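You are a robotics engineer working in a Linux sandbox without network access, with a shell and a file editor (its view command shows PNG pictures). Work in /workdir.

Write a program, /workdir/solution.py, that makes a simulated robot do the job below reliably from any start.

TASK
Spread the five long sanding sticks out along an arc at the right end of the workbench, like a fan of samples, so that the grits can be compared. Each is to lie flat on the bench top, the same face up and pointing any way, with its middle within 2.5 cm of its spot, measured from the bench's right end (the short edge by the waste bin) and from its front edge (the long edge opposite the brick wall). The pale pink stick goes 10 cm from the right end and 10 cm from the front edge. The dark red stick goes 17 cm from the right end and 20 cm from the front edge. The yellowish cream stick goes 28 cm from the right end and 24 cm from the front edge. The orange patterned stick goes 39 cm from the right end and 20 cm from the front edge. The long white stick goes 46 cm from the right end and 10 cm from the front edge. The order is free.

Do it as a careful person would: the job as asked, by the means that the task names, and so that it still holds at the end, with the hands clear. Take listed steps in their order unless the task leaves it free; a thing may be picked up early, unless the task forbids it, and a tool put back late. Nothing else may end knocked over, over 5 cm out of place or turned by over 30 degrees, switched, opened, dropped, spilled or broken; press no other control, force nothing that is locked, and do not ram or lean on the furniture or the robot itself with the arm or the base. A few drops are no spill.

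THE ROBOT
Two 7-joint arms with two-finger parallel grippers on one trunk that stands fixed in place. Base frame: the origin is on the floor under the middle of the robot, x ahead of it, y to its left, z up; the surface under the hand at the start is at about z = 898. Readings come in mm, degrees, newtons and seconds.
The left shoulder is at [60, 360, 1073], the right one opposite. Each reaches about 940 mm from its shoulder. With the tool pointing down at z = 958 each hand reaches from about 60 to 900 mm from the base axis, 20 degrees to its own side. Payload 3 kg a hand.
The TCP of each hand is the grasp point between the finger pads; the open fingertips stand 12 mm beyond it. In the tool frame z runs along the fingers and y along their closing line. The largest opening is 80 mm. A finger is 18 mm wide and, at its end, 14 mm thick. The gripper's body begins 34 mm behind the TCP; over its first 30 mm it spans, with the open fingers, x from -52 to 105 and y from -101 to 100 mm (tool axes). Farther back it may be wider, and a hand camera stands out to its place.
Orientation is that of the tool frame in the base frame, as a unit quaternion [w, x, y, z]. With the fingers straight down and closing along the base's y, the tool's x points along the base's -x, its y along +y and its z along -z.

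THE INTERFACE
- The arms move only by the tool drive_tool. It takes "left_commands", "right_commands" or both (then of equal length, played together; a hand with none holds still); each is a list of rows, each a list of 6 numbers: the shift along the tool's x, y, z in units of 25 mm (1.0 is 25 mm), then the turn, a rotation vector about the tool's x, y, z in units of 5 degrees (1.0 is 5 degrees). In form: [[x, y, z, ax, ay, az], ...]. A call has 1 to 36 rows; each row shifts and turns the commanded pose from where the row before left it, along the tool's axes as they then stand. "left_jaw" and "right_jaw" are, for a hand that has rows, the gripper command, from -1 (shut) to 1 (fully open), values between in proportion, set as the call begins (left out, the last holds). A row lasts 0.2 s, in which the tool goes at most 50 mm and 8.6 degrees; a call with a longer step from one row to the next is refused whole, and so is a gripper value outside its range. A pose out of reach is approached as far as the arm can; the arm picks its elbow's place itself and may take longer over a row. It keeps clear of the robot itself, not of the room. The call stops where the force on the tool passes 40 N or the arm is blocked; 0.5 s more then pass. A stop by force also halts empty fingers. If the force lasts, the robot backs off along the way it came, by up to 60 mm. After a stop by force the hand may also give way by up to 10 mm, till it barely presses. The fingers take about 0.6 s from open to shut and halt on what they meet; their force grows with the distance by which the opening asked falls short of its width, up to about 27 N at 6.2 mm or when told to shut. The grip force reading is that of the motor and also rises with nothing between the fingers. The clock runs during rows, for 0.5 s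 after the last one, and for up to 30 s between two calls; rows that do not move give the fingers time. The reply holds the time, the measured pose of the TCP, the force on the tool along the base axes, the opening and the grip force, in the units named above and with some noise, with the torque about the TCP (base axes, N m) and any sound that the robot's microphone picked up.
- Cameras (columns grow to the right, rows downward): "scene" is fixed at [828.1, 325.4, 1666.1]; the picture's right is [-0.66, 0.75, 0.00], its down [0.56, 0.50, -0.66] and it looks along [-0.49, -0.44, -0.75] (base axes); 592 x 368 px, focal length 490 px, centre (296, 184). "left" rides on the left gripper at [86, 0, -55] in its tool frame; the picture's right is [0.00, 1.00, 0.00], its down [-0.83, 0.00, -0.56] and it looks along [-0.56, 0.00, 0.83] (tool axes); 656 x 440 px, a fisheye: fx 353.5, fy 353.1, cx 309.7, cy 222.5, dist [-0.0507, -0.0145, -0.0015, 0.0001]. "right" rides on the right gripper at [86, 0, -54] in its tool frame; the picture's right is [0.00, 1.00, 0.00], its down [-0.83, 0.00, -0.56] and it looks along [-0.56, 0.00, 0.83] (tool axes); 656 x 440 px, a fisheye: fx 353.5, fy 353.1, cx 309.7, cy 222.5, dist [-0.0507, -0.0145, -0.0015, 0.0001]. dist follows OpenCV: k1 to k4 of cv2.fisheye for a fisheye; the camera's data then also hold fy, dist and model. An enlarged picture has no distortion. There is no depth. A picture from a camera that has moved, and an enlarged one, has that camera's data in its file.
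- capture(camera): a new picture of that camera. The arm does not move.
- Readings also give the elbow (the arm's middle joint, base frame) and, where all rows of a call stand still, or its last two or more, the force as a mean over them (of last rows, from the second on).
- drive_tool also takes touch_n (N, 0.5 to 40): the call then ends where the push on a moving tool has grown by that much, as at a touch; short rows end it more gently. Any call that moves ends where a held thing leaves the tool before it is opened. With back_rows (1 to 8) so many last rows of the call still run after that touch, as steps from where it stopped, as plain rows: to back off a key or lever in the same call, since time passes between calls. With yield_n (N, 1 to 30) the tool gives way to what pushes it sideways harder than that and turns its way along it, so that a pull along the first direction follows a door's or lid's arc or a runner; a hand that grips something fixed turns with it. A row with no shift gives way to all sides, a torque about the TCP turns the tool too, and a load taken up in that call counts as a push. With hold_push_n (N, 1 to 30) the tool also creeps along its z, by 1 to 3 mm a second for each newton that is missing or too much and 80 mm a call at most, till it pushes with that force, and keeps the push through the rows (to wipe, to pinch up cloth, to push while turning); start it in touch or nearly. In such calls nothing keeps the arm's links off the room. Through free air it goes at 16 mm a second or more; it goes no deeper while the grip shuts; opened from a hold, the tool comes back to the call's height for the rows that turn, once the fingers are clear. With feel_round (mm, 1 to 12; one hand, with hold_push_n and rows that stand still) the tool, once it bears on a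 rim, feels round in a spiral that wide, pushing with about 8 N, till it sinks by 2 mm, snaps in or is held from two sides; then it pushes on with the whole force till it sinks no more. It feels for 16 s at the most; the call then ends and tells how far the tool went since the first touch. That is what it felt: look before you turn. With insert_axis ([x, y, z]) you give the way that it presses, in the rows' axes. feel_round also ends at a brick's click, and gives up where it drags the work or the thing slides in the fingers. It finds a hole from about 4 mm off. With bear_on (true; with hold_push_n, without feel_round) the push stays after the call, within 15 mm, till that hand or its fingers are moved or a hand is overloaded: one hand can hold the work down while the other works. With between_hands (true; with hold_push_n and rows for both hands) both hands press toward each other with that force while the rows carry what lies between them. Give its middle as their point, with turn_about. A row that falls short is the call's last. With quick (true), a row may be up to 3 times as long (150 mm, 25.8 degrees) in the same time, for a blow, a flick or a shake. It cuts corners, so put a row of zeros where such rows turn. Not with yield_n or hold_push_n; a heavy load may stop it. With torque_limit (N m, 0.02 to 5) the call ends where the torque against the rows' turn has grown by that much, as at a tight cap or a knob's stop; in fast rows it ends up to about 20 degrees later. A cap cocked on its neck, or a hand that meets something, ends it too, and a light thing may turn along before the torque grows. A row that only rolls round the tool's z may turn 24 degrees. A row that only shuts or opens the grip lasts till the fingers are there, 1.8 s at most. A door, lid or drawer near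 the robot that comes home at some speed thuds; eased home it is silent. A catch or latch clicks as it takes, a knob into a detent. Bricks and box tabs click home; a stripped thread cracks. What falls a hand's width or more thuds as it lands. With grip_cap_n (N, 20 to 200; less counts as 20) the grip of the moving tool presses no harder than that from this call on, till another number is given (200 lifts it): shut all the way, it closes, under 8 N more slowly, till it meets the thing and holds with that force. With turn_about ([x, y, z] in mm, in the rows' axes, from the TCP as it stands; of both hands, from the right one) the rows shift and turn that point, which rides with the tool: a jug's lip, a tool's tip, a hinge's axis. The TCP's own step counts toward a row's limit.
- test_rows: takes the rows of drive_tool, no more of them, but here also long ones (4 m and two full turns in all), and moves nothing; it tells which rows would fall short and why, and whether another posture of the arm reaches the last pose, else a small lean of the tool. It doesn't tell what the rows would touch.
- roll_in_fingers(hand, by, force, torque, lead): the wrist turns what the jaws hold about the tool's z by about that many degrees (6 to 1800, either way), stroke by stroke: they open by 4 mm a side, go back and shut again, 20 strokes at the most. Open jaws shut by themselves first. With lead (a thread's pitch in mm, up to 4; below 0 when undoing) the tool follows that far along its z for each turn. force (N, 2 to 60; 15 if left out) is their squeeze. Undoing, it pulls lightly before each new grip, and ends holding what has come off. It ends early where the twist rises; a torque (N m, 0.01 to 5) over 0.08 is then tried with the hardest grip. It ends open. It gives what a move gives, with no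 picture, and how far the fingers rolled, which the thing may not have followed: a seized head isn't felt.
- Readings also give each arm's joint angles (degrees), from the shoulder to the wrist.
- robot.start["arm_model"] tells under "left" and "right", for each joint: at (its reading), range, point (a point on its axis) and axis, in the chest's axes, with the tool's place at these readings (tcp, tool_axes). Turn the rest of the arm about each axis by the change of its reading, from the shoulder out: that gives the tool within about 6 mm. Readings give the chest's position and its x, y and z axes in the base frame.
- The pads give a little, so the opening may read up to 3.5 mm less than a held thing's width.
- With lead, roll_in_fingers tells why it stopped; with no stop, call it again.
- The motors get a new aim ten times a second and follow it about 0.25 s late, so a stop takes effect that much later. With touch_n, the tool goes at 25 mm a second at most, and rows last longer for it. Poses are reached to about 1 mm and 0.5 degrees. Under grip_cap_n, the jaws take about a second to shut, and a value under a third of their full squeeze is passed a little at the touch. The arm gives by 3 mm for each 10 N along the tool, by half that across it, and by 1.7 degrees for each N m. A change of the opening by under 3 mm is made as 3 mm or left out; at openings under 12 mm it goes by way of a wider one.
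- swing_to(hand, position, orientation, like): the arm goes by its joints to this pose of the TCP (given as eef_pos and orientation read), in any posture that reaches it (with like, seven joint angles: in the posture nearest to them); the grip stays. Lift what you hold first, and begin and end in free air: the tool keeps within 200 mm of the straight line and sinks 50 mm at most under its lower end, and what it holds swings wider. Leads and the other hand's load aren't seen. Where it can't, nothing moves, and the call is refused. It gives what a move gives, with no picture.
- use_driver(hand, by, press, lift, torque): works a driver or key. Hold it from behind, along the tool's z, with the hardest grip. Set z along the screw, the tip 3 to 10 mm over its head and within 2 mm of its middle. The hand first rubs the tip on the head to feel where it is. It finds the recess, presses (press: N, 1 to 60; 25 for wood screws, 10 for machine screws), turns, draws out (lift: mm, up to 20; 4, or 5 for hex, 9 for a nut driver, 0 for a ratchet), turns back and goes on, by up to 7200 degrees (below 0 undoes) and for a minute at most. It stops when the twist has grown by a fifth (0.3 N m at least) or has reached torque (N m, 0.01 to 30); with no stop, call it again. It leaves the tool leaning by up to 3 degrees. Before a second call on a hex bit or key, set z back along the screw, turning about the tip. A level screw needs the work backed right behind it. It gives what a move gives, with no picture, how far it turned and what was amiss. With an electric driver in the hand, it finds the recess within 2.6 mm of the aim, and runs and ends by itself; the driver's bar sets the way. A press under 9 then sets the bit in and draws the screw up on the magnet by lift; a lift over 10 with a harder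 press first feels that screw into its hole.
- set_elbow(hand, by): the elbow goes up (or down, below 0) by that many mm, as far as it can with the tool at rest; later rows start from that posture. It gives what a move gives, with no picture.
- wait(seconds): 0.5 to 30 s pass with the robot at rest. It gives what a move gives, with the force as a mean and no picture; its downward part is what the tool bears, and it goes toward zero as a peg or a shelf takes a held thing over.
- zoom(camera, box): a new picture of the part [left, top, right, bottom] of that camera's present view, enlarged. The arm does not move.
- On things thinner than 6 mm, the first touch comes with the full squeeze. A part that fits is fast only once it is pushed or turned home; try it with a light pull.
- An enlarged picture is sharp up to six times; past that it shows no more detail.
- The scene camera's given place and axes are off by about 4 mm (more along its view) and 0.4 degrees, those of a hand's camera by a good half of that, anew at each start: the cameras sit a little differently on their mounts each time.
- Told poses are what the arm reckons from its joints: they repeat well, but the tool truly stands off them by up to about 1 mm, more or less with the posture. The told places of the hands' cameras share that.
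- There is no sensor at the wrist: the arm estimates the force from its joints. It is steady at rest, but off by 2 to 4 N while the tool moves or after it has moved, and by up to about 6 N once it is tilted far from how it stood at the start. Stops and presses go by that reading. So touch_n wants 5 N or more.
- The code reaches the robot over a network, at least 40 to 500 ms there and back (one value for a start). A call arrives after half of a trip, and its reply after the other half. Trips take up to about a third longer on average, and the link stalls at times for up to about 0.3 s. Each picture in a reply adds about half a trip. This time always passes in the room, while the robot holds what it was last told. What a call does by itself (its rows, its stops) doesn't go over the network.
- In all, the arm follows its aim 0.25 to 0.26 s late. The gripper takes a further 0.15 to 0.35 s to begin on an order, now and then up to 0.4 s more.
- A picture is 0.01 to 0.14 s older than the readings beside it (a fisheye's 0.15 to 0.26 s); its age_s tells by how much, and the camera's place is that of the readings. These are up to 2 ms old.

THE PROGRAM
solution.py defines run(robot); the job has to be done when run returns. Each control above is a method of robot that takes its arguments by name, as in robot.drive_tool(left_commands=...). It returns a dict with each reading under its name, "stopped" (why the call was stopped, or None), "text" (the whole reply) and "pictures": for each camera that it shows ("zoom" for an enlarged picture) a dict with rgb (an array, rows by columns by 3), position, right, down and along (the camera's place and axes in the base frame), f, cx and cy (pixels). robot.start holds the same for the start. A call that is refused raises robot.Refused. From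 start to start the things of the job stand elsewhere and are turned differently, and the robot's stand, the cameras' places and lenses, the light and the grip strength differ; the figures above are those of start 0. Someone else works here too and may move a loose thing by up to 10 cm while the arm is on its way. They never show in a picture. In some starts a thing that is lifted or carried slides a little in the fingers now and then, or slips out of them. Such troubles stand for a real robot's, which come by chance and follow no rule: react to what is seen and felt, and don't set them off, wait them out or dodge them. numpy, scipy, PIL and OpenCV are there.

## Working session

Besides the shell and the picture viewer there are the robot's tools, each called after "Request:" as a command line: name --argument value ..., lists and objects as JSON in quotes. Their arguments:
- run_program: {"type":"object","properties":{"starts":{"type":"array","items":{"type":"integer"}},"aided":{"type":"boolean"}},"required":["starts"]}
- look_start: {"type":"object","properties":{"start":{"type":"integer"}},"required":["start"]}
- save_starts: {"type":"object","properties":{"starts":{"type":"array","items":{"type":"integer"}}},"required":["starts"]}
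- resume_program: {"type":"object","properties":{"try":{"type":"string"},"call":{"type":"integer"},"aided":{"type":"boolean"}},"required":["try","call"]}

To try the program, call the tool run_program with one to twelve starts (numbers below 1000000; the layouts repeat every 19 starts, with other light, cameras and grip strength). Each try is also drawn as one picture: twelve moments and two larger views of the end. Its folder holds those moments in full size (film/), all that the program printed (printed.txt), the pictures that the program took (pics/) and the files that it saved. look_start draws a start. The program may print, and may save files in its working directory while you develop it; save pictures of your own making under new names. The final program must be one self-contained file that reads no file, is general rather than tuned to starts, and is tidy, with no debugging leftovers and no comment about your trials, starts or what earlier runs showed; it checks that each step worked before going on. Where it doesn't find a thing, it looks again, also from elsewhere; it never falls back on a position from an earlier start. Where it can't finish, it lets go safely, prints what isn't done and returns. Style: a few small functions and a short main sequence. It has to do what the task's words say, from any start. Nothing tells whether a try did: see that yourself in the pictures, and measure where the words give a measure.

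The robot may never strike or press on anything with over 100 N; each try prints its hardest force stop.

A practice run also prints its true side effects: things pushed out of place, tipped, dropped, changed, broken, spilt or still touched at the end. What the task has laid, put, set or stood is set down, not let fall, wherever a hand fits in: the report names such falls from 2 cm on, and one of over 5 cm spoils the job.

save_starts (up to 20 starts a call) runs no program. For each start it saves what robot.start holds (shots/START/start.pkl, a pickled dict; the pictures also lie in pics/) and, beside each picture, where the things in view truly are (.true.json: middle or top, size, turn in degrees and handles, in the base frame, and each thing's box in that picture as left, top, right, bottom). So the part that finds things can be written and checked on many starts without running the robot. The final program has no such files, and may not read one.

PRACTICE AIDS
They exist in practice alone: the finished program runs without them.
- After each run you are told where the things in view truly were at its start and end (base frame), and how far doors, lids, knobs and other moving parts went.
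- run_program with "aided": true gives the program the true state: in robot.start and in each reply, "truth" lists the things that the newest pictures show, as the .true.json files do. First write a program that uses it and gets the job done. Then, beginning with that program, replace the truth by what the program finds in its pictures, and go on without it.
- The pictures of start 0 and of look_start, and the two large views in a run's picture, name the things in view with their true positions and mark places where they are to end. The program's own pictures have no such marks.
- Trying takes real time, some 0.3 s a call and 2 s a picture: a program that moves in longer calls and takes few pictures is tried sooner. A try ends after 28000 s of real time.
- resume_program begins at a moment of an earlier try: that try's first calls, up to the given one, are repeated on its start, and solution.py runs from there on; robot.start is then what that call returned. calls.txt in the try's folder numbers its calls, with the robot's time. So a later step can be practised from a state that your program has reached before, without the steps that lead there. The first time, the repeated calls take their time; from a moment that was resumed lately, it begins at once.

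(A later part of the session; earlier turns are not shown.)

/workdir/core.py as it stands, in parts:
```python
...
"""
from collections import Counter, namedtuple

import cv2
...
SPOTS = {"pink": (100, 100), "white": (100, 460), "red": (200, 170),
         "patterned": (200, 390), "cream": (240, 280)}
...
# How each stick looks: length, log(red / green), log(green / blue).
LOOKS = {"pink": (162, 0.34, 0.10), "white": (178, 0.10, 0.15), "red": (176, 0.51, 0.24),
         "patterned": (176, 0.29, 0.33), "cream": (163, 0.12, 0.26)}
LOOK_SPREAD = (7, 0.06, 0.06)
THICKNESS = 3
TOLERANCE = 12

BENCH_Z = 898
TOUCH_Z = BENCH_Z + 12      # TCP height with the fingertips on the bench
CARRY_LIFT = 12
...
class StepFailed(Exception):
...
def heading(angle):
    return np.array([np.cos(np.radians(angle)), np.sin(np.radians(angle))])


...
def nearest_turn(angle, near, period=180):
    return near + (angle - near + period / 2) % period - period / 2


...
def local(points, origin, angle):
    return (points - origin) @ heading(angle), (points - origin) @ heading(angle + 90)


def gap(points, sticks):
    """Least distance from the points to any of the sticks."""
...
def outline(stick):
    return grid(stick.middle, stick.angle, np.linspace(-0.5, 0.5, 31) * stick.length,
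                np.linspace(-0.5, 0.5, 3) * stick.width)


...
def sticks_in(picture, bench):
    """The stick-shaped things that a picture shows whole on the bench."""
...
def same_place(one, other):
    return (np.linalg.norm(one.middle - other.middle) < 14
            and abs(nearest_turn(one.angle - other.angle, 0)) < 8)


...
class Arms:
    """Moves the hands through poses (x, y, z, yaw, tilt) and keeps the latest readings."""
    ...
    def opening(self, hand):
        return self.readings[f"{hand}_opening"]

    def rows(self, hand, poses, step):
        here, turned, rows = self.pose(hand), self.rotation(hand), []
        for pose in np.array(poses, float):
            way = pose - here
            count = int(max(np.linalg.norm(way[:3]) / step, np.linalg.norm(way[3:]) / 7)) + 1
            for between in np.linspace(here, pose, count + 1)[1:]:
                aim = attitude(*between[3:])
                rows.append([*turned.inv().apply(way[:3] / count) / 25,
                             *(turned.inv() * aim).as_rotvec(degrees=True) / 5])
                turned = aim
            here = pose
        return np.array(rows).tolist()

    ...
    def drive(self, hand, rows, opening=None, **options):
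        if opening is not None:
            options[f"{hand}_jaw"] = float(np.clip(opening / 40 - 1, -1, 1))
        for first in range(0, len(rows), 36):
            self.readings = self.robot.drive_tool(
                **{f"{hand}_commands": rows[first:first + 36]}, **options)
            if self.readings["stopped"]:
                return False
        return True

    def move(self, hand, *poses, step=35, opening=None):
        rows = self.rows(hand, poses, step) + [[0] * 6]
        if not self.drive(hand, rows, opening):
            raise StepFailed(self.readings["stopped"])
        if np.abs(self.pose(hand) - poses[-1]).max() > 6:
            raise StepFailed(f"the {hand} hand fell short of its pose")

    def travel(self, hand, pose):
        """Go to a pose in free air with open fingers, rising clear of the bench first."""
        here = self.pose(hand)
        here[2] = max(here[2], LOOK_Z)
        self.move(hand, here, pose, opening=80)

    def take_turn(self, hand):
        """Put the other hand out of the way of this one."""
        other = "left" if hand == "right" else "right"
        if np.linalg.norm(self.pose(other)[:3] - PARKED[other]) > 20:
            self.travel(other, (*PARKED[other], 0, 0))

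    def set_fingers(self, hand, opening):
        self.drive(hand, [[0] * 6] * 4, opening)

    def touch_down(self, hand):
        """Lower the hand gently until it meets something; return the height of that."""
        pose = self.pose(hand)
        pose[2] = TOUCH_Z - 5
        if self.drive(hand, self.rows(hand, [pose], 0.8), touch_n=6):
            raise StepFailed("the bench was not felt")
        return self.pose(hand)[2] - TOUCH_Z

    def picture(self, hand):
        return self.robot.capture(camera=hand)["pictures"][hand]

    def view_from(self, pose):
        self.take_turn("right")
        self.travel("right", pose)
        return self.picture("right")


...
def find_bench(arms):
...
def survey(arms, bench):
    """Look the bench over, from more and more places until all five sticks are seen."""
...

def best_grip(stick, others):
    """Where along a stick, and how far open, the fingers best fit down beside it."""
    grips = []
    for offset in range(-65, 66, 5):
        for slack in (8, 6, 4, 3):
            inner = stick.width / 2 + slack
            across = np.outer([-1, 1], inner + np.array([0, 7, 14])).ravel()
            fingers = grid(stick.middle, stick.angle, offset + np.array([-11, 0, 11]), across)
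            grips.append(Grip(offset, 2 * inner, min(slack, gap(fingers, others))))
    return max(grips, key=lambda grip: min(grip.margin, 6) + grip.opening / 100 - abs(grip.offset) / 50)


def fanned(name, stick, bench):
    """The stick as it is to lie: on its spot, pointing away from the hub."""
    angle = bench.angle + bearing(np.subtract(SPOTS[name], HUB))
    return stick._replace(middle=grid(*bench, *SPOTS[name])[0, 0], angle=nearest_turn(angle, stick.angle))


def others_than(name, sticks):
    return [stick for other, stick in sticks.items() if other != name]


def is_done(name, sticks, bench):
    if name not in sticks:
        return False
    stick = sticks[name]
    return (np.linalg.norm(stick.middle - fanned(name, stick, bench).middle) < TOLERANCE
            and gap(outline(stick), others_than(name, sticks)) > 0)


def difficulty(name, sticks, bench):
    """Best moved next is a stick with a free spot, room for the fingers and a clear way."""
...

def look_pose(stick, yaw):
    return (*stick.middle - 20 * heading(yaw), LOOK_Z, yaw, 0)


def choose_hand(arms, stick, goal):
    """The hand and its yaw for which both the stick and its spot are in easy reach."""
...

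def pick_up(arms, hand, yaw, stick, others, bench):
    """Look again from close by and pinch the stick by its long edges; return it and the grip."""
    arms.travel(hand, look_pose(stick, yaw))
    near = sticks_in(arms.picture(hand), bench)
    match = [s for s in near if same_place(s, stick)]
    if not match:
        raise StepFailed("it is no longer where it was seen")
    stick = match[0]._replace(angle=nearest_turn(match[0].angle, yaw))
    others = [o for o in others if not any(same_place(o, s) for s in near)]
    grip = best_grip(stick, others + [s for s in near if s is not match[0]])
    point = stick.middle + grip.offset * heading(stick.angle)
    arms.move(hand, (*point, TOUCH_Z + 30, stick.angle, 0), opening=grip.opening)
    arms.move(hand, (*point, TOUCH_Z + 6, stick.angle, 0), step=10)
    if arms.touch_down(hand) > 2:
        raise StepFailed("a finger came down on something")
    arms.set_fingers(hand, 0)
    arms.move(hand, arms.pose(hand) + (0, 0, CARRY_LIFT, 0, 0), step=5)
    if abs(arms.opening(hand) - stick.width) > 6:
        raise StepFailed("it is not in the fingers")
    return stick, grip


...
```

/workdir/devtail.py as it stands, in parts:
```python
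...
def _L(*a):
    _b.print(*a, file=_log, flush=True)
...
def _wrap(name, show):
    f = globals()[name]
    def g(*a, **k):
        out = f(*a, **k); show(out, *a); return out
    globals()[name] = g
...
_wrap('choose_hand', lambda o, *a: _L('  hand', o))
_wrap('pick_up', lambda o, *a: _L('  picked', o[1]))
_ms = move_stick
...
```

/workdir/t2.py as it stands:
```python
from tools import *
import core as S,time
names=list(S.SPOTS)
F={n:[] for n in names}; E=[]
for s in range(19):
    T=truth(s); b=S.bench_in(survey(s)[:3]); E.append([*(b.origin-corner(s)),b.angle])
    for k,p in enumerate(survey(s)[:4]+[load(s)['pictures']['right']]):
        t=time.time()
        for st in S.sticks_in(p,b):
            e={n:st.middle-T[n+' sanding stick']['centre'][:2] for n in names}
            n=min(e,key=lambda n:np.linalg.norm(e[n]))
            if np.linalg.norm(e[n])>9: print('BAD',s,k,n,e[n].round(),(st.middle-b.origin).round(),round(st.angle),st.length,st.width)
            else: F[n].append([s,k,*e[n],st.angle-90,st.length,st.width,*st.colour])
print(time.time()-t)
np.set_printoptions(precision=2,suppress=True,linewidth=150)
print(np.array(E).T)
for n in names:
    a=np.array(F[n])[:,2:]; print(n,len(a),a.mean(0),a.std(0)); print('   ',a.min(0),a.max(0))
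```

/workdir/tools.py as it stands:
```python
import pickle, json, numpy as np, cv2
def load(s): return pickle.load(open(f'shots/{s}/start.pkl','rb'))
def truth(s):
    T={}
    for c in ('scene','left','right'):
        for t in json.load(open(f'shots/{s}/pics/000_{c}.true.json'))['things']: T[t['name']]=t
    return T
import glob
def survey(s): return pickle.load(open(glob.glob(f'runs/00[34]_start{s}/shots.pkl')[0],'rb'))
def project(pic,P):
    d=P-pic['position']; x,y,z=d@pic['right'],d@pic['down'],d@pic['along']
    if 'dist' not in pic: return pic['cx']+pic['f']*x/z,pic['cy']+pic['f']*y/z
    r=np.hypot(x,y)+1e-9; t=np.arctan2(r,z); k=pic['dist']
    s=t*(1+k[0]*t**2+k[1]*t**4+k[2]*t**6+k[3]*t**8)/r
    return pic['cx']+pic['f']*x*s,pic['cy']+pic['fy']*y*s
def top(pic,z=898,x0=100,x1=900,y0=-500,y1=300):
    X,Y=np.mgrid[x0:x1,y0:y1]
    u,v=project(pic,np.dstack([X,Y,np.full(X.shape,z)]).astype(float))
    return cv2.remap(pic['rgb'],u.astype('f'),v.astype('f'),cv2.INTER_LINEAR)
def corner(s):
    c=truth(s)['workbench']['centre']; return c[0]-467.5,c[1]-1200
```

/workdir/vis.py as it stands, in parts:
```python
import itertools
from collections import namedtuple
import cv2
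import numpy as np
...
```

```bash
cd /workdir && cp core.py core_v1.py && python - <<'EOF'
s=open('core.py').read()
def rep(a,b):
    global s
    assert s.count(a)==1,(s.count(a),a)
    s=s.replace(a,b)
rep("from collections import Counter, namedtuple\n","from collections import namedtuple\n")
rep('''LOOKS = {"pink": (162, 0.34, 0.10), "white": (178, 0.10, 0.15), "red": (176, 0.51, 0.24),
         "patterned": (176, 0.29, 0.33), "cream": (163, 0.12, 0.26)}
LOOK_SPREAD = (7, 0.06, 0.06)
THICKNESS = 3
TOLERANCE = 12
''','''LOOKS = {"pink": (164, 0.35, 0.11), "white": (180, 0.06, 0.10), "red": (178, 0.49, 0.21),
         "patterned": (178, 0.24, 0.31), "cream": (165, 0.10, 0.24)}
LOOK_SPREAD = (6, 0.06, 0.06)
THICKNESS = 3
TOLERANCE = 12
# Where along a stick to take hold of it, attempt by attempt.
GRIP_PLACES = (0, 0, 20, -20, 0, 35, -35, 0)
''')
rep('''            self.readings = self.robot.drive_tool(
                **{f"{hand}_commands": rows[first:first + 36]}, **options)
''','''            try:
                self.readings = self.robot.drive_tool(
                    **{f"{hand}_commands": rows[first:first + 36]}, **options)
            except self.robot.Refused as reason:
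                raise StepFailed(reason) from reason
''')
rep('''    def rows(self, hand, poses, step):''','''    def holds(self, hand):
        return self.opening(hand) > 10 and self.readings[f"{hand}_gripper_force"] > 10

    def rows(self, hand, poses, step):''')
rep('''        """Lower the hand gently until it meets something; return the height of that."""
        pose = self.pose(hand)
        pose[2] = TOUCH_Z - 5
        if self.drive(hand, self.rows(hand, [pose], 0.8), touch_n=6):
            raise StepFailed("the bench was not felt")
        return self.pose(hand)[2] - TOUCH_Z
''','''        """Lower the hand gently until it meets something; tell whether that is the bench."""
        pose = self.pose(hand)
        pose[2] = TOUCH_Z - 6
        met = not self.drive(hand, self.rows(hand, [pose], 0.8), touch_n=8)
        return met and self.pose(hand)[2] < TOUCH_Z + 2
''')
rep('''        self.take_turn("right")
        self.travel("right", pose)
        return self.picture("right")
''','''        """A picture from this pose of the right hand, or from as near to it as the hand gets."""
        try:
            self.take_turn("right")
            self.travel("right", pose)
        except StepFailed as reason:
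            print(f"On the way to a view: {reason}")
        return self.picture("right")
''')
rep('''def best_grip(stick, others):''','''def best_grip(stick, others, place=0):''')
rep('''    return max(grips, key=lambda grip: min(grip.margin, 6) + grip.opening / 100 - abs(grip.offset) / 50)
''','''    return max(grips, key=lambda g: min(g.margin, 6) + g.opening / 100 - abs(g.offset - place) / 50)
''')
rep('''def is_done(name, sticks, bench):
    if name not in sticks:
        return False
    stick = sticks[name]
    return (np.linalg.norm(stick.middle - fanned(name, stick, bench).middle) < TOLERANCE
            and gap(outline(stick), others_than(name, sticks)) > 0)
''','''def lies_free(name, sticks):
    return gap(outline(sticks[name]), others_than(name, sticks)) > 0


def is_done(name, sticks, bench):
    return (name in sticks and lies_free(name, sticks)
            and np.linalg.norm(local(sticks[name].middle, *bench) - np.array(SPOTS[name])) < TOLERANCE)
''')
rep('''def look_pose(stick, yaw):''','''def next_stick(todo, attempts, sticks, bench):
    """The easiest stick, unless the one last handled lies across another and so on top."""
    if attempts and attempts[-1] in todo and not lies_free(attempts[-1], sticks):
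        return attempts[-1]
    return min(todo, key=lambda name: difficulty(name, sticks, bench) + attempts.count(name))


def look_pose(stick, yaw):''')
i=s.index('def pick_up(')
s=s[:i]+'''def look_closely(arms, hand, yaw, stick, others, bench):
    """The stick and its neighbours as they lie now, seen from just above it."""
    arms.travel(hand, look_pose(stick, yaw))
    near = sticks_in(arms.picture(hand), bench)
    match = next((s for s in near if same_place(s, stick)), None)
    if match is None:
        raise StepFailed("it is no longer where it was seen")
    farther = [other for other in others if not any(same_place(other, s) for s in near)]
    return (match._replace(angle=nearest_turn(match.angle, yaw)),
            farther + [s for s in near if s is not match])


def pick_up(arms, hand, stick, grip):
    """Feel for the bench beside the stick, pinch its long edges and lift it."""
    point = stick.middle + grip.offset * heading(stick.angle)
    arms.move(hand, (*point, TOUCH_Z + 30, stick.angle, 0), opening=grip.opening)
    arms.move(hand, (*point, TOUCH_Z + 6, stick.angle, 0), step=10)
    if not arms.touch_down(hand):
        raise StepFailed("the fingers did not come down on the bench")
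    arms.set_fingers(hand, 0)
    arms.move(hand, arms.pose(hand) + (0, 0, CARRY_LIFT, 0, 0), step=5)
    if abs(arms.opening(hand) - stick.width) > 6:
        raise StepFailed("it is not in the fingers")


def carry(arms, hand, grip, goal):
    """Take the stick to its spot just above the bench, where a slip does no harm."""
    point = goal.middle + grip.offset * heading(goal.angle)
    arms.move(hand, (*point, TOUCH_Z + CARRY_LIFT, goal.angle, 0), step=20)
    arms.move(hand, (*point, TOUCH_Z + 6, goal.angle, 0), step=5)


def let_go(arms, hand):
    """Set down what the fingers hold, open them a little and draw them up."""
    if arms.holds(hand):
        arms.touch_down(hand)
        arms.set_fingers(hand, arms.opening(hand) + 12)
    arms.move(hand, arms.pose(hand) + (0, 0, 30, 0, 0), step=10)


def move_stick(arms, name, sticks, bench, place):
    stick = sticks[name]
    goal = fanned(name, stick, bench)
    hand, yaw = choose_hand(arms, stick, goal)
    goal = goal._replace(angle=yaw + goal.angle - stick.angle)
    stick, others = look_closely(arms, hand, yaw, stick, others_than(name, sticks), bench)
    grip = best_grip(stick, others, place)
    try:
        pick_up(arms, hand, stick, grip)
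        carry(arms, hand, grip, goal)
    finally:
        let_go(arms, hand)


def lay_out(arms, bench):
    """Move one stick at a time and look again after each; return those not in place."""
    attempts = []
    while True:
        sticks = survey(arms, bench)
        undone = [name for name in SPOTS if not is_done(name, sticks, bench)]
        todo = [name for name in undone if name in sticks and attempts.count(name) < len(GRIP_PLACES)]
        if not todo:
            return undone
        name = next_stick(todo, attempts, sticks, bench)
        try:
            move_stick(arms, name, sticks, bench, GRIP_PLACES[attempts.count(name)])
        except StepFailed as reason:
            print(f"The {name} stick: {reason}")
        attempts.append(name)


def run(robot):
    arms = Arms(robot)
    bench = find_bench(arms)
    if bench is None:
        print("Not done: the bench's corner was not found, so no stick was moved.")
        return
    undone = lay_out(arms, bench)
    print(f"Not done: {', '.join(undone)} not seen in place." if undone
          else "All five sticks lie on their spots.")
'''
open('core.py','w').write(s)
d=open('devtail.py').read()
d=d.replace("_wrap('pick_up', lambda o, *a: _L('  picked', o[1]))","_wrap('pick_up', lambda o, *a: _L('  picked', a[3]))")
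open('devtail.py','w').write(d)
EOF
cat core.py devtail.py > solution.py; python -c "import core"; python t2.py | tail -12
```

```text
 [-4.  -2.   1.   0.  -1.   1.  -2.   3.   2.   4.  -3.  -2.  -1.   1.  -4.  -2.  -2.   0.   1. ]
 [ 0.   0.   0.   0.   0.   0.   0.   0.   0.   0.   0.   0.   0.   0.   0.   0.   0.   0.   0. ]]
pink 61 [ -0.73   0.14  -0.03 163.89  20.12   0.34   0.1 ] [2.17 2.05 0.22 1.33 0.47 0.03 0.03]
    [ -5.42  -4.    -0.41 161.    19.5    0.29   0.03] [  5.38   4.5    0.41 167.    22.     0.45   0.17]
white 17 [  0.09   0.07  -0.08 180.    20.74   0.1    0.14] [2.24 3.07 0.26 2.22 0.79 0.04 0.05]
    [ -3.    -6.25  -0.82 175.5   19.     0.03   0.05] [  5.5    5.75   0.41 183.    22.     0.2    0.23]
red 9 [ -0.18   0.53   0.07 177.61  19.89   0.52   0.24] [3.3  1.84 0.39 2.18 0.99 0.04 0.04]
    [ -3.75  -3.5   -0.41 174.    18.5    0.47   0.18] [  7.63   3.     0.82 180.5   21.5    0.57   0.28]
patterned 10 [ -0.5    0.25  -0.12 177.1   23.1    0.29   0.35] [2.39 3.04 0.36 2.08 0.86 0.05 0.05]
    [ -4.62  -7.25  -0.61 173.    21.5    0.24   0.3 ] [  3.5    3.5    0.61 180.5   24.     0.38   0.45]
cream 16 [ -0.59  -0.55  -0.04 164.5   19.97   0.13   0.26] [2.3  2.2  0.24 1.98 0.76 0.04 0.04]
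    [ -3.38  -5.5   -0.41 161.    18.5    0.08   0.2 ] [  5.62   2.75   0.41 168.    21.     0.2    0.33]
```

```bash
cd /workdir && grep -B3 -A3 "left the tool" runs/006_start12/log.txt runs/005_start0/log.txt | cut -c1-190 | head -40; sed -i 's/return self.opening(hand) > 10 and/return self.opening(hand) > 1 and/' core.py; cat core.py devtail.py > solution.py
```

```text
runs/006_start12/log.txt-    t179.9 right 780.9 -178.8 910.2 90.2 -0.2 F [-0.4, 0.4, 0.5] o 15.8 22.5  
runs/006_start12/log.txt-    t181.4 right 781.1 -179.0 922.1 90.2 -0.2 F [0.5, 0.1, 0.0] o 15.8 21.6  
runs/006_start12/log.txt-  picked Grip(offset=0, opening=np.float64(34.0), margin=8)
runs/006_start12/log.txt:    t185.3 right 513.9 -81.2 922.7 143.6 0.1 F [-0.8, 0.0, -0.1] o 0.0 16.1 stopped in row 16 (right hand): the held thing left the tool; the commanded pose is now t
runs/006_start12/log.txt-    t187.1 right 513.9 -80.8 922.7 143.6 0.0 F [-0.5, 0.0, -0.2] o 11.9 0.0  
runs/006_start12/log.txt-    t188.8 right 513.5 -80.9 952.7 143.6 0.1 F [-0.3, -0.1, -0.5] o 11.9 0.0  
runs/006_start12/log.txt:== FAILED red stopped in row 16 (right hand): the held thing left the tool; the commanded pose is now the measured one
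runs/006_start12/log.txt-    t194.7 right 513.5 -31.5 1190.3 0.2 21.8 F [0.0, 0.5, 0.2] o 79.9 0.1  
runs/006_start12/log.txt-  seen (530.7 -86.5 a140.0 L178 W18.0 c0.47 0.17) (411.6 212.1 a74.8 L181 W20.0 c0.00 0.00) (412.8 -151.9 a105.8 L164 W20.0 c0.34 0.10) (513.6 141.8 a36.4 L178 W22.0
runs/006_start12/log.txt-    t198.3 right 694.4 -81.6 1158.7 -0.0 2.3 F [-0.7, 0.6, 0.1] o 79.9 0.1  grep: runs/005_start0/log.txt: No such file or directory
```

Request:
run_program --starts '[115,116,119,120,121,122,123,124,127,129,131,132]'

```text
start 115: the program ran to its end; ended at 328 s after 146 calls; force stops 0; side effects: none; picture: runs/007_start115/film.png
truly, at the start (base frame, mm): pink sanding stick middle [422.0, -62.0, 899.0], turned -90.0 degrees; workbench middle [733.0, 950.0, 449.0], turned -90.0 degrees; red sanding stick middle [729.0, -172.0, 899.0], turned -90.0 degrees; cream sanding stick middle [627.0, -168.0, 899.0], turned -90.0 degrees; patterned sanding stick middle [710.0, 14.0, 899.0], turned -90.0 degrees; white sanding stick middle [640.0, 14.0, 899.0], turned -90.0 degrees; black pigment tub middle [584.0, 311.0, 922.0], turned -90.0 degrees; copper parts bag middle [663.0, 265.0, 904.0]; grey parts bag middle [681.0, 344.0, 904.0]; amber lens bag middle [689.0, 386.0, 918.0]; red glue tube middle [704.0, 416.0, 909.0], turned -73.0 degrees; model holder stand middle [611.0, 458.0, 930.0], turned -90.0 degrees; large parts bag middle [812.0, 279.0, 903.0]; hand drill grip middle [647.0, 459.0, 914.0], turned -86.0 degrees; red glue tube cap middle [697.0, 442.0, 909.0], turned -73.0 degrees; red bottle tip middle [730.0, 473.0, 903.0], turned -109.0 degrees
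truly, at the end (base frame, mm): pink sanding stick middle [366.0, -150.0, 899.0], turned -74.0 degrees; workbench middle [733.0, 950.0, 449.0], turned -90.0 degrees; red sanding stick middle [468.0, -78.0, 899.0], turned -36.0 degrees; cream sanding stick middle [504.0, 32.0, 899.0], turned 180.0 degrees; patterned sanding stick middle [465.0, 141.0, 899.0], turned -144.0 degrees; white sanding stick middle [366.0, 210.0, 899.0], turned -106.0 degrees; model holder stand middle [611.0, 458.0, 930.0], turned -90.0 degrees; black pigment tub middle [584.0, 311.0, 922.0], turned -90.0 degrees; hand drill grip middle [647.0, 459.0, 914.0], turned -86.0 degrees; window insert middle [660.0, 547.0, 901.0], turned -7.0 degrees; amber lens bag middle [689.0, 386.0, 918.0]; window insert middle [670.0, 542.0, 901.0], turned -63.0 degrees; short sanding stick middle [677.0, 520.0, 901.0], turned -33.0 degrees; black paint jar cap middle [712.0, 523.0, 939.0], turned -165.0 degrees; red glue tube cap middle [697.0, 442.0, 909.0], turned -73.0 degrees; computer mouse middle [661.0, 613.0, 918.0], turned -78.0 degrees
The white stick: stopped in row 11 (right hand): the held thing left the tool; the commanded pose is now the measured one
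The patterned stick: stopped in row 10 (right hand): the held thing left the tool; the commanded pose is now the measured one
The red stick: stopped in row 6 (right hand): the held thing left the tool; the commanded pose is now the measured one
All five sticks lie on their spots.

start 116: the program ran to its end; ended at 224 s after 100 calls; force stops 0; side effects: none; picture: runs/007_start116/film.png
truly, at the start (base frame, mm): pink sanding stick middle [493.0, -123.0, 899.0], turned -90.0 degrees; workbench middle [732.0, 900.0, 449.0], turned -90.0 degrees; red sanding stick middle [710.0, -234.0, 899.0], turned -90.0 degrees; cream sanding stick middle [656.0, -218.0, 899.0], turned -90.0 degrees; patterned sanding stick middle [728.0, -50.0, 899.0], turned -90.0 degrees; white sanding stick middle [640.0, -44.0, 899.0], turned -90.0 degrees; black pigment tub middle [584.0, 261.0, 922.0], turned -90.0 degrees; copper parts bag middle [662.0, 215.0, 904.0]; grey parts bag middle [681.0, 295.0, 904.0]; amber lens bag middle [689.0, 336.0, 918.0]; red glue tube middle [704.0, 366.0, 909.0], turned -73.0 degrees; large parts bag middle [812.0, 229.0, 903.0]; model holder stand middle [610.0, 408.0, 930.0], turned -90.0 degrees; hand drill grip middle [647.0, 409.0, 914.0], turned -86.0 degrees; red glue tube cap middle [697.0, 392.0, 909.0], turned -73.0 degrees; red bottle tip middle [730.0, 423.0, 903.0], turned -109.0 degrees
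truly, at the end (base frame, mm): pink sanding stick middle [364.0, -202.0, 899.0], turned -75.0 degrees; workbench middle [732.0, 900.0, 449.0], turned -90.0 degrees; red sanding stick middle [463.0, -132.0, 899.0], turned -36.0 degrees; cream sanding stick middle [503.0, -22.0, 899.0], turned 0.0 degrees; patterned sanding stick middle [463.0, 89.0, 899.0], turned -144.0 degrees; white sanding stick middle [363.0, 158.0, 899.0], turned -106.0 degrees; model holder stand middle [610.0, 408.0, 930.0], turned -90.0 degrees; hand drill grip middle [647.0, 409.0, 914.0], turned -86.0 degrees; black pigment tub middle [584.0, 261.0, 922.0], turned -90.0 degrees; parts tray middle [400.0, 700.0, 907.0], turned -90.0 degrees; window insert middle [659.0, 497.0, 901.0], turned -7.0 degrees; computer mouse middle [661.0, 563.0, 918.0], turned -78.0 degrees; window insert middle [669.0, 493.0, 901.0], turned -63.0 degrees; short sanding stick middle [677.0, 470.0, 901.0], turned -33.0 degrees; black paint jar cap middle [712.0, 473.0, 939.0], turned -165.0 degrees; window insert middle [676.0, 502.0, 901.0], turned -86.0 degrees
All five sticks lie on their spots.

start 119: the program ran to its end; ended at 201 s after 104 calls; force stops 0; side effects: none; picture: runs/007_start119/film.png
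truly, at the start (base frame, mm): pink sanding stick middle [490.0, -50.0, 899.0], turned -90.0 degrees; workbench middle [782.0, 900.0, 449.0], turned -90.0 degrees; red sanding stick middle [754.0, -182.0, 899.0], turned -90.0 degrees; cream sanding stick middle [690.0, -169.0, 899.0], turned -90.0 degrees; patterned sanding stick middle [760.0, 21.0, 899.0], turned -90.0 degrees; white sanding stick middle [673.0, 13.0, 899.0], turned -90.0 degrees; black pigment tub middle [634.0, 261.0, 922.0], turned -90.0 degrees; copper parts bag middle [712.0, 215.0, 904.0]; model holder stand middle [660.0, 408.0, 930.0], turned -90.0 degrees; grey parts bag middle [731.0, 295.0, 904.0]; amber lens bag middle [739.0, 336.0, 918.0]; hand drill grip middle [697.0, 409.0, 914.0], turned -86.0 degrees; red glue tube middle [754.0, 366.0, 909.0], turned -73.0 degrees; red glue tube cap middle [747.0, 392.0, 909.0], turned -73.0 degrees; short sanding stick middle [727.0, 470.0, 901.0], turned -33.0 degrees; red bottle tip middle [780.0, 423.0, 903.0], turned -109.0 degrees
truly, at the end (base frame, mm): pink sanding stick middle [416.0, -200.0, 899.0], turned -74.0 degrees; workbench middle [782.0, 900.0, 449.0], turned -90.0 degrees; red sanding stick middle [517.0, -129.0, 899.0], turned -36.0 degrees; cream sanding stick middle [554.0, -18.0, 899.0], turned 180.0 degrees; patterned sanding stick middle [515.0, 92.0, 899.0], turned -144.0 degrees; white sanding stick middle [415.0, 161.0, 899.0], turned -106.0 degrees; model holder stand middle [660.0, 408.0, 930.0], turned -90.0 degrees; black pigment tub middle [634.0, 261.0, 922.0], turned -90.0 degrees; hand drill grip middle [697.0, 409.0, 914.0], turned -86.0 degrees; computer mouse middle [711.0, 563.0, 918.0], turned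 -78.0 degrees; short sanding stick middle [727.0, 470.0, 901.0], turned -33.0 degrees; black paint jar cap middle [762.0, 473.0, 939.0], turned -165.0 degrees; red glue tube cap middle [747.0, 392.0, 909.0], turned -73.0 degrees; amber lens bag middle [739.0, 336.0, 918.0]; black paint jar middle [762.0, 473.0, 922.0], turned -165.0 degrees
All five sticks lie on their spots.

start 120: the program ran to its end; ended at 192 s after 100 calls; force stops 0; side effects: none; picture: runs/007_start120/film.png
truly, at the start (base frame, mm): pink sanding stick middle [302.0, -140.0, 899.0], turned -90.0 degrees; workbench middle [732.0, 850.0, 449.0], turned -90.0 degrees; red sanding stick middle [710.0, -274.0, 899.0], turned -90.0 degrees; cream sanding stick middle [651.0, -284.0, 899.0], turned -90.0 degrees; patterned sanding stick middle [725.0, -67.0, 899.0], turned -90.0 degrees; white sanding stick middle [650.0, -63.0, 899.0], turned -90.0 degrees; black pigment tub middle [584.0, 211.0, 922.0], turned -90.0 degrees; copper parts bag middle [662.0, 165.0, 904.0]; grey parts bag middle [681.0, 245.0, 904.0]; model holder stand middle [610.0, 358.0, 930.0], turned -90.0 degrees; amber lens bag middle [689.0, 286.0, 918.0]; hand drill grip middle [647.0, 359.0, 914.0], turned -86.0 degrees; red glue tube middle [704.0, 316.0, 909.0], turned -73.0 degrees
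truly, at the end (base frame, mm): pink sanding stick middle [362.0, -253.0, 899.0], turned -75.0 degrees; workbench middle [732.0, 850.0, 449.0], turned -90.0 degrees; red sanding stick middle [461.0, -183.0, 899.0], turned -36.0 degrees; cream sanding stick middle [501.0, -74.0, 899.0], turned 0.0 degrees; patterned sanding stick middle [463.0, 37.0, 899.0], turned -144.0 degrees; white sanding stick middle [362.0, 108.0, 899.0], turned -105.0 degrees; model holder stand middle [610.0, 358.0, 930.0], turned -90.0 degrees; parts tray middle [400.0, 650.0, 907.0], turned -90.0 degrees; hand drill grip middle [647.0, 359.0, 914.0], turned -86.0 degrees; computer mouse middle [661.0, 513.0, 918.0], turned -78.0 degrees; strip of black tape middle [599.0, 639.0, 900.0], turned -90.0 degrees; black paint jar cap middle [712.0, 423.0, 939.0], turned -165.0 degrees; short sanding stick middle [677.0, 420.0, 901.0], turned -33.0 degrees; black pigment tub middle [584.0, 211.0, 922.0], turned -90.0 degrees; black paint jar middle [712.0, 423.0, 922.0], turned -165.0 degrees; red glue tube cap middle [697.0, 342.0, 909.0], turned -73.0 degrees
All five sticks lie on their spots.

start 121: the program ran to its end; ended at 236 s after 115 calls; force stops 0; side effects: none; picture: runs/007_start121/film.png
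truly, at the start (base frame, mm): pink sanding stick middle [300.0, -40.0, 899.0], turned -90.0 degrees; workbench middle [732.0, 900.0, 449.0], turned -90.0 degrees; red sanding stick middle [704.0, -178.0, 899.0], turned -90.0 degrees; cream sanding stick middle [628.0, -168.0, 899.0], turned -90.0 degrees; patterned sanding stick middle [710.0, 30.0, 899.0], turned -90.0 degrees; white sanding stick middle [640.0, 30.0, 899.0], turned -90.0 degrees; black pigment tub middle [584.0, 261.0, 922.0], turned -90.0 degrees; copper parts bag middle [662.0, 215.0, 904.0]; grey parts bag middle [681.0, 295.0, 904.0]; model holder stand middle [610.0, 408.0, 930.0], turned -90.0 degrees; amber lens bag middle [689.0, 336.0, 918.0]; hand drill grip middle [647.0, 409.0, 914.0], turned -86.0 degrees; red glue tube middle [704.0, 366.0, 909.0], turned -73.0 degrees; red glue tube cap middle [697.0, 392.0, 909.0], turned -73.0 degrees; large parts bag middle [812.0, 229.0, 903.0]; red bottle tip middle [730.0, 423.0, 903.0], turned -109.0 degrees
truly, at the end (base frame, mm): pink sanding stick middle [365.0, -200.0, 899.0], turned -74.0 degrees; workbench middle [732.0, 900.0, 449.0], turned -90.0 degrees; red sanding stick middle [467.0, -130.0, 899.0], turned -36.0 degrees; cream sanding stick middle [508.0, -18.0, 899.0], turned 0.0 degrees; patterned sanding stick middle [464.0, 91.0, 899.0], turned -144.0 degrees; white sanding stick middle [365.0, 160.0, 899.0], turned -106.0 degrees; model holder stand middle [610.0, 408.0, 930.0], turned -90.0 degrees; hand drill grip middle [647.0, 409.0, 914.0], turned -86.0 degrees; black pigment tub middle [584.0, 261.0, 922.0], turned -90.0 degrees; parts tray middle [400.0, 700.0, 907.0], turned -90.0 degrees; computer mouse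 middle [661.0, 563.0, 918.0], turned -78.0 degrees; black paint jar cap middle [712.0, 473.0, 939.0], turned -165.0 degrees; short sanding stick middle [677.0, 470.0, 901.0], turned -33.0 degrees; red glue tube cap middle [697.0, 392.0, 909.0], turned -73.0 degrees; black paint jar middle [712.0, 473.0, 922.0], turned -165.0 degrees; amber lens bag middle [689.0, 336.0, 918.0]
The white stick: it is not in the fingers
All five sticks lie on their spots.

start 122: the program ran to its end; ended at 266 s after 141 calls; force stops 0; side effects: none; picture: runs/007_start122/film.png
truly, at the start (base frame, mm): pink sanding stick middle [392.0, -21.0, 899.0], turned -90.0 degrees; workbench middle [683.0, 950.0, 449.0], turned -90.0 degrees; red sanding stick middle [668.0, -158.0, 899.0], turned -90.0 degrees; cream sanding stick middle [603.0, -153.0, 899.0], turned -90.0 degrees; patterned sanding stick middle [660.0, 26.0, 899.0], turned -90.0 degrees; white sanding stick middle [590.0, 26.0, 899.0], turned -90.0 degrees; copper parts bag middle [613.0, 265.0, 904.0]; black pigment tub middle [534.0, 311.0, 922.0], turned -90.0 degrees; grey parts bag middle [631.0, 344.0, 904.0]; large parts bag middle [762.0, 279.0, 903.0]; amber lens bag middle [639.0, 386.0, 918.0]; red glue tube middle [654.0, 416.0, 909.0], turned -73.0 degrees; scale rule middle [860.0, 255.0, 906.0], turned -76.0 degrees; red glue tube cap middle [647.0, 442.0, 909.0], turned -73.0 degrees; hand drill grip middle [597.0, 459.0, 914.0], turned -86.0 degrees; window mask sheet middle [761.0, 461.0, 948.0], its own corners [[710.0, 554.0, 946.0], [692.0, 381.0, 945.0], [813.0, 369.0, 946.0], [831.0, 542.0, 945.0]], 100% lying open
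truly, at the end (base frame, mm): pink sanding stick middle [313.0, -148.0, 899.0], turned -74.0 degrees; workbench middle [683.0, 950.0, 449.0], turned -90.0 degrees; red sanding stick middle [410.0, -78.0, 899.0], turned -36.0 degrees; cream sanding stick middle [449.0, 29.0, 899.0], turned 0.0 degrees; patterned sanding stick middle [416.0, 141.0, 899.0], turned -144.0 degrees; white sanding stick middle [314.0, 211.0, 899.0], turned -105.0 degrees; model holder stand middle [561.0, 458.0, 930.0], turned -90.0 degrees; black pigment tub middle [534.0, 311.0, 922.0], turned -90.0 degrees; hand drill grip middle [597.0, 459.0, 914.0], turned -86.0 degrees; window insert middle [600.0, 548.0, 901.0], turned -19.0 degrees; black paint jar cap middle [662.0, 523.0, 939.0], turned -165.0 degrees; window insert middle [610.0, 547.0, 901.0], turned -7.0 degrees; amber lens bag middle [639.0, 386.0, 918.0]; short sanding stick middle [627.0, 520.0, 901.0], turned -33.0 degrees; red glue tube cap middle [647.0, 442.0, 909.0], turned -73.0 degrees; window insert middle [620.0, 542.0, 901.0], turned -63.0 degrees
The white stick: it is not in the fingers
The white stick: stopped in row 11 (right hand): the held thing left the tool; the commanded pose is now the measured one
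The cream stick: stopped in row 6 (right hand): the held thing left the tool; the commanded pose is now the measured one
All five sticks lie on their spots.

start 123: the program ran to its end; ended at 227 s after 100 calls; force stops 0; side effects: none; picture: runs/007_start123/film.png
truly, at the start (base frame, mm): pink sanding stick middle [327.0, -79.0, 899.0], turned -90.0 degrees; workbench middle [732.0, 900.0, 449.0], turned -90.0 degrees; red sanding stick middle [710.0, -224.0, 899.0], turned -90.0 degrees; cream sanding stick middle [640.0, -224.0, 899.0], turned -90.0 degrees; patterned sanding stick middle [710.0, -34.0, 899.0], turned -90.0 degrees; white sanding stick middle [625.0, -47.0, 899.0], turned -90.0 degrees; black pigment tub middle [584.0, 261.0, 922.0], turned -90.0 degrees; copper parts bag middle [662.0, 215.0, 904.0]; grey parts bag middle [681.0, 295.0, 904.0]; amber lens bag middle [689.0, 336.0, 918.0]; model holder stand middle [610.0, 408.0, 930.0], turned -90.0 degrees; red glue tube middle [704.0, 366.0, 909.0], turned -73.0 degrees; hand drill grip middle [647.0, 409.0, 914.0], turned -86.0 degrees; large parts bag middle [812.0, 229.0, 903.0]; red glue tube cap middle [697.0, 392.0, 909.0], turned -73.0 degrees; red bottle tip middle [730.0, 423.0, 903.0], turned -109.0 degrees
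truly, at the end (base frame, mm): pink sanding stick middle [360.0, -198.0, 899.0], turned -75.0 degrees; workbench middle [732.0, 900.0, 449.0], turned -90.0 degrees; red sanding stick middle [459.0, -129.0, 899.0], turned -36.0 degrees; cream sanding stick middle [504.0, -21.0, 899.0], turned -180.0 degrees; patterned sanding stick middle [462.0, 90.0, 899.0], turned -144.0 degrees; white sanding stick middle [362.0, 162.0, 899.0], turned -106.0 degrees; model holder stand middle [610.0, 408.0, 930.0], turned -90.0 degrees; hand drill grip middle [647.0, 409.0, 914.0], turned -86.0 degrees; black pigment tub middle [584.0, 261.0, 922.0], turned -90.0 degrees; parts tray middle [400.0, 700.0, 907.0], turned -90.0 degrees; computer mouse middle [661.0, 563.0, 918.0], turned -78.0 degrees; window insert middle [669.0, 493.0, 901.0], turned -63.0 degrees; short sanding stick middle [677.0, 470.0, 901.0], turned -33.0 degrees; black paint jar cap middle [712.0, 473.0, 939.0], turned -165.0 degrees; window insert middle [676.0, 502.0, 901.0], turned -86.0 degrees; window insert middle [685.0, 512.0, 901.0], turned -40.0 degrees
All five sticks lie on their spots.

start 124: the program ran to its end; ended at 211 s after 100 calls; force stops 0; side effects: none; picture: runs/007_start124/film.png
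truly, at the start (base frame, mm): pink sanding stick middle [446.0, -154.0, 899.0], turned -90.0 degrees; workbench middle [733.0, 850.0, 449.0], turned -90.0 degrees; red sanding stick middle [703.0, -277.0, 899.0], turned -90.0 degrees; cream sanding stick middle [640.0, -287.0, 899.0], turned -90.0 degrees; patterned sanding stick middle [710.0, -97.0, 899.0], turned -90.0 degrees; white sanding stick middle [627.0, -77.0, 899.0], turned -90.0 degrees; black pigment tub middle [584.0, 211.0, 922.0], turned -90.0 degrees; copper parts bag middle [663.0, 165.0, 904.0]
truly, at the end (base frame, mm): pink sanding stick middle [362.0, -248.0, 899.0], turned -74.0 degrees; workbench middle [733.0, 850.0, 449.0], turned -90.0 degrees; red sanding stick middle [461.0, -179.0, 899.0], turned -36.0 degrees; cream sanding stick middle [505.0, -70.0, 899.0], turned 180.0 degrees; patterned sanding stick middle [465.0, 42.0, 899.0], turned -144.0 degrees; white sanding stick middle [363.0, 112.0, 899.0], turned -106.0 degrees; model holder stand middle [611.0, 358.0, 930.0], turned -90.0 degrees; parts tray middle [400.0, 650.0, 907.0], turned -90.0 degrees; hand drill grip middle [647.0, 359.0, 914.0], turned -86.0 degrees; computer mouse middle [661.0, 513.0, 918.0], turned -78.0 degrees; strip of black tape middle [599.0, 639.0, 900.0], turned -90.0 degrees; black paint jar cap middle [712.0, 423.0, 939.0], turned -165.0 degrees; short sanding stick middle [677.0, 420.0, 901.0], turned -33.0 degrees; black pigment tub middle [584.0, 211.0, 922.0], turned -90.0 degrees; black paint jar middle [712.0, 423.0, 922.0], turned -165.0 degrees; red glue tube cap middle [697.0, 342.0, 909.0], turned -73.0 degrees
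truly, parts that move: nipper handle turns from 0 (shut) to 16 (open) degrees: -0 at the start, -0 to -0 on the way, -0 at the end
All five sticks lie on their spots.

start 127: the program ran to its end; ended at 213 s after 102 calls; force stops 0; side effects: none; picture: runs/007_start127/film.png
truly, at the start (base frame, mm): pink sanding stick middle [286.0, -37.0, 899.0], turned -90.0 degrees; workbench middle [733.0, 900.0, 449.0], turned -90.0 degrees; red sanding stick middle [706.0, -175.0, 899.0], turned -90.0 degrees; cream sanding stick middle [656.0, -162.0, 899.0], turned -90.0 degrees; patterned sanding stick middle [710.0, 32.0, 899.0], turned -90.0 degrees; white sanding stick middle [643.0, 16.0, 899.0], turned -90.0 degrees; black pigment tub middle [584.0, 261.0, 922.0], turned -90.0 degrees; copper parts bag middle [663.0, 215.0, 904.0]; grey parts bag middle [681.0, 294.0, 904.0]; amber lens bag middle [689.0, 336.0, 918.0]; model holder stand middle [611.0, 408.0, 930.0], turned -90.0 degrees; red glue tube middle [704.0, 366.0, 909.0], turned -73.0 degrees; large parts bag middle [812.0, 229.0, 903.0]; hand drill grip middle [647.0, 409.0, 914.0], turned -86.0 degrees; red glue tube cap middle [697.0, 392.0, 909.0], turned -73.0 degrees; red bottle tip middle [730.0, 423.0, 903.0], turned -109.0 degrees
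truly, at the end (base frame, mm): pink sanding stick middle [366.0, -204.0, 899.0], turned -75.0 degrees; workbench middle [733.0, 900.0, 449.0], turned -90.0 degrees; red sanding stick middle [466.0, -132.0, 899.0], turned -36.0 degrees; cream sanding stick middle [507.0, -23.0, 899.0], turned 0.0 degrees; patterned sanding stick middle [464.0, 87.0, 899.0], turned -144.0 degrees; white sanding stick middle [365.0, 158.0, 899.0], turned -106.0 degrees; model holder stand middle [611.0, 408.0, 930.0], turned -90.0 degrees; hand drill grip middle [647.0, 409.0, 914.0], turned -86.0 degrees; black pigment tub middle [584.0, 261.0, 922.0], turned -90.0 degrees; parts tray middle [400.0, 700.0, 907.0], turned -90.0 degrees; computer mouse middle [661.0, 563.0, 918.0], turned -78.0 degrees; black paint jar cap middle [712.0, 473.0, 939.0], turned -165.0 degrees; short sanding stick middle [677.0, 470.0, 901.0], turned -33.0 degrees; red glue tube cap middle [697.0, 392.0, 909.0], turned -73.0 degrees; black paint jar middle [712.0, 473.0, 922.0], turned -165.0 degrees; amber lens bag middle [689.0, 336.0, 918.0]
All five sticks lie on their spots.

start 129: the program ran to its end; ended at 215 s after 102 calls; force stops 0; side effects: none; picture: runs/007_start129/film.png
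truly, at the start (base frame, mm): pink sanding stick middle [465.0, -36.0, 899.0], turned -90.0 degrees; workbench middle [783.0, 900.0, 449.0], turned -90.0 degrees; red sanding stick middle [760.0, -164.0, 899.0], turned -90.0 degrees; cream sanding stick middle [698.0, -176.0, 899.0], turned -90.0 degrees; patterned sanding stick middle [760.0, 26.0, 899.0], turned -90.0 degrees; white sanding stick middle [704.0, 18.0, 899.0], turned -90.0 degrees; black pigment tub middle [634.0, 261.0, 922.0], turned -90.0 degrees; copper parts bag middle [713.0, 215.0, 904.0]; grey parts bag middle [731.0, 294.0, 904.0]; model holder stand middle [661.0, 408.0, 930.0], turned -90.0 degrees; amber lens bag middle [739.0, 336.0, 918.0]; hand drill grip middle [697.0, 409.0, 914.0], turned -86.0 degrees; red glue tube middle [754.0, 366.0, 909.0], turned -73.0 degrees; red glue tube cap middle [747.0, 392.0, 909.0], turned -73.0 degrees; large parts bag middle [862.0, 229.0, 903.0]; red bottle tip middle [780.0, 423.0, 903.0], turned -109.0 degrees
truly, at the end (base frame, mm): pink sanding stick middle [415.0, -207.0, 899.0], turned -74.0 degrees; workbench middle [783.0, 900.0, 449.0], turned -90.0 degrees; red sanding stick middle [514.0, -136.0, 899.0], turned -36.0 degrees; cream sanding stick middle [554.0, -26.0, 899.0], turned 180.0 degrees; patterned sanding stick middle [512.0, 80.0, 899.0], turned -144.0 degrees; white sanding stick middle [415.0, 154.0, 899.0], turned -106.0 degrees; model holder stand middle [661.0, 408.0, 930.0], turned -90.0 degrees; black pigment tub middle [634.0, 261.0, 922.0], turned -90.0 degrees; hand drill grip middle [697.0, 409.0, 914.0], turned -86.0 degrees; computer mouse middle [711.0, 563.0, 918.0], turned -78.0 degrees; short sanding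 stick middle [727.0, 470.0, 901.0], turned -33.0 degrees; black paint jar cap middle [762.0, 473.0, 939.0], turned -165.0 degrees; red glue tube cap middle [747.0, 392.0, 909.0], turned -73.0 degrees; amber lens bag middle [739.0, 336.0, 918.0]; black paint jar middle [762.0, 473.0, 922.0], turned -165.0 degrees
All five sticks lie on their spots.

start 131: the program ran to its end; ended at 323 s after 142 calls; force stops 0; side effects: none; picture: runs/007_start131/film.png
truly, at the start (base frame, mm): pink sanding stick middle [305.0, -45.0, 899.0], turned -90.0 degrees; workbench middle [733.0, 950.0, 449.0], turned -90.0 degrees; red sanding stick middle [710.0, -181.0, 899.0], turned -90.0 degrees; cream sanding stick middle [640.0, -181.0, 899.0], turned -90.0 degrees; patterned sanding stick middle [692.0, 18.0, 899.0], turned -90.0 degrees; white sanding stick middle [639.0, 17.0, 899.0], turned -90.0 degrees; copper parts bag middle [663.0, 265.0, 904.0]; black pigment tub middle [584.0, 311.0, 922.0], turned -90.0 degrees; grey parts bag middle [681.0, 344.0, 904.0]; amber lens bag middle [689.0, 386.0, 918.0]; red glue tube middle [704.0, 416.0, 909.0], turned -73.0 degrees; large parts bag middle [812.0, 279.0, 903.0]; red glue tube cap middle [697.0, 442.0, 909.0], turned -73.0 degrees; hand drill grip middle [647.0, 459.0, 914.0], turned -86.0 degrees; model holder stand middle [611.0, 458.0, 930.0], turned -90.0 degrees; window mask sheet middle [811.0, 461.0, 948.0], its own corners [[760.0, 554.0, 946.0], [742.0, 381.0, 945.0], [863.0, 369.0, 946.0], [881.0, 542.0, 945.0]], 100% lying open
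truly, at the end (base frame, mm): pink sanding stick middle [364.0, -156.0, 899.0], turned -74.0 degrees; workbench middle [733.0, 950.0, 449.0], turned -90.0 degrees; red sanding stick middle [464.0, -85.0, 899.0], turned -37.0 degrees; cream sanding stick middle [503.0, 25.0, 899.0], turned 180.0 degrees; patterned sanding stick middle [467.0, 133.0, 899.0], turned -145.0 degrees; white sanding stick middle [364.0, 206.0, 899.0], turned -106.0 degrees; model holder stand middle [611.0, 458.0, 930.0], turned -90.0 degrees; black pigment tub middle [584.0, 311.0, 922.0], turned -90.0 degrees; hand drill grip middle [647.0, 459.0, 914.0], turned -86.0 degrees; window insert middle [650.0, 548.0, 901.0], turned -19.0 degrees; window insert middle [660.0, 547.0, 901.0], turned -7.0 degrees; amber lens bag middle [689.0, 386.0, 918.0]; window insert middle [670.0, 542.0, 901.0], turned -63.0 degrees; short sanding stick middle [677.0, 520.0, 901.0], turned -33.0 degrees; black paint jar cap middle [712.0, 523.0, 939.0], turned -165.0 degrees; red glue tube cap middle [697.0, 442.0, 909.0], turned -73.0 degrees
The white stick: stopped in row 4 (right hand): the held thing left the tool; the commanded pose is now the measured one
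The patterned stick: stopped in row 13 (right hand): the held thing left the tool; the commanded pose is now the measured one
The red stick: stopped in row 4 (right hand): the held thing left the tool; the commanded pose is now the measured one
The patterned stick: stopped in row 4 (right hand): the held thing left the tool; the commanded pose is now the measured one
All five sticks lie on their spots.

start 132: the program ran to its end; ended at 227 s after 115 calls; force stops 0; side effects: none; picture: runs/007_start132/film.png
truly, at the start (base frame, mm): pink sanding stick middle [416.0, -52.0, 899.0], turned -90.0 degrees; workbench middle [733.0, 900.0, 449.0], turned -90.0 degrees; red sanding stick middle [728.0, -151.0, 899.0], turned -90.0 degrees; cream sanding stick middle [657.0, -167.0, 899.0], turned -90.0 degrees; patterned sanding stick middle [710.0, 26.0, 899.0], turned -90.0 degrees; white sanding stick middle [640.0, 26.0, 899.0], turned -90.0 degrees; copper parts bag middle [663.0, 215.0, 904.0]; black pigment tub middle [584.0, 261.0, 922.0], turned -90.0 degrees; grey parts bag middle [681.0, 294.0, 904.0]; amber lens bag middle [689.0, 336.0, 918.0]; large parts bag middle [812.0, 229.0, 903.0]; red glue tube middle [704.0, 366.0, 909.0], turned -73.0 degrees; red glue tube cap middle [697.0, 392.0, 909.0], turned -73.0 degrees; hand drill grip middle [647.0, 409.0, 914.0], turned -86.0 degrees; model holder stand middle [611.0, 408.0, 930.0], turned -90.0 degrees; window mask sheet middle [811.0, 411.0, 948.0], its own corners [[760.0, 504.0, 946.0], [742.0, 331.0, 945.0], [863.0, 319.0, 946.0], [881.0, 492.0, 945.0]], 100% lying open
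truly, at the end (base frame, mm): pink sanding stick middle [364.0, -200.0, 899.0], turned -74.0 degrees; workbench middle [733.0, 900.0, 449.0], turned -90.0 degrees; red sanding stick middle [464.0, -129.0, 899.0], turned -36.0 degrees; cream sanding stick middle [505.0, -20.0, 899.0], turned 180.0 degrees; patterned sanding stick middle [466.0, 90.0, 899.0], turned -143.0 degrees; white sanding stick middle [365.0, 160.0, 899.0], turned -105.0 degrees; model holder stand middle [611.0, 408.0, 930.0], turned -90.0 degrees; hand drill grip middle [647.0, 409.0, 914.0], turned -86.0 degrees; black pigment tub middle [584.0, 261.0, 922.0], turned -90.0 degrees; computer mouse middle [661.0, 563.0, 918.0], turned -78.0 degrees; short sanding stick middle [677.0, 470.0, 901.0], turned -33.0 degrees; black paint jar cap middle [712.0, 473.0, 939.0], turned -165.0 degrees; red glue tube cap middle [697.0, 392.0, 909.0], turned -73.0 degrees; black paint jar middle [712.0, 473.0, 922.0], turned -165.0 degrees; amber lens bag middle [689.0, 336.0, 918.0]; red glue tube middle [704.0, 366.0, 909.0], turned -73.0 degrees
The pink stick: it is not in the fingers
All five sticks lie on their spots.
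```

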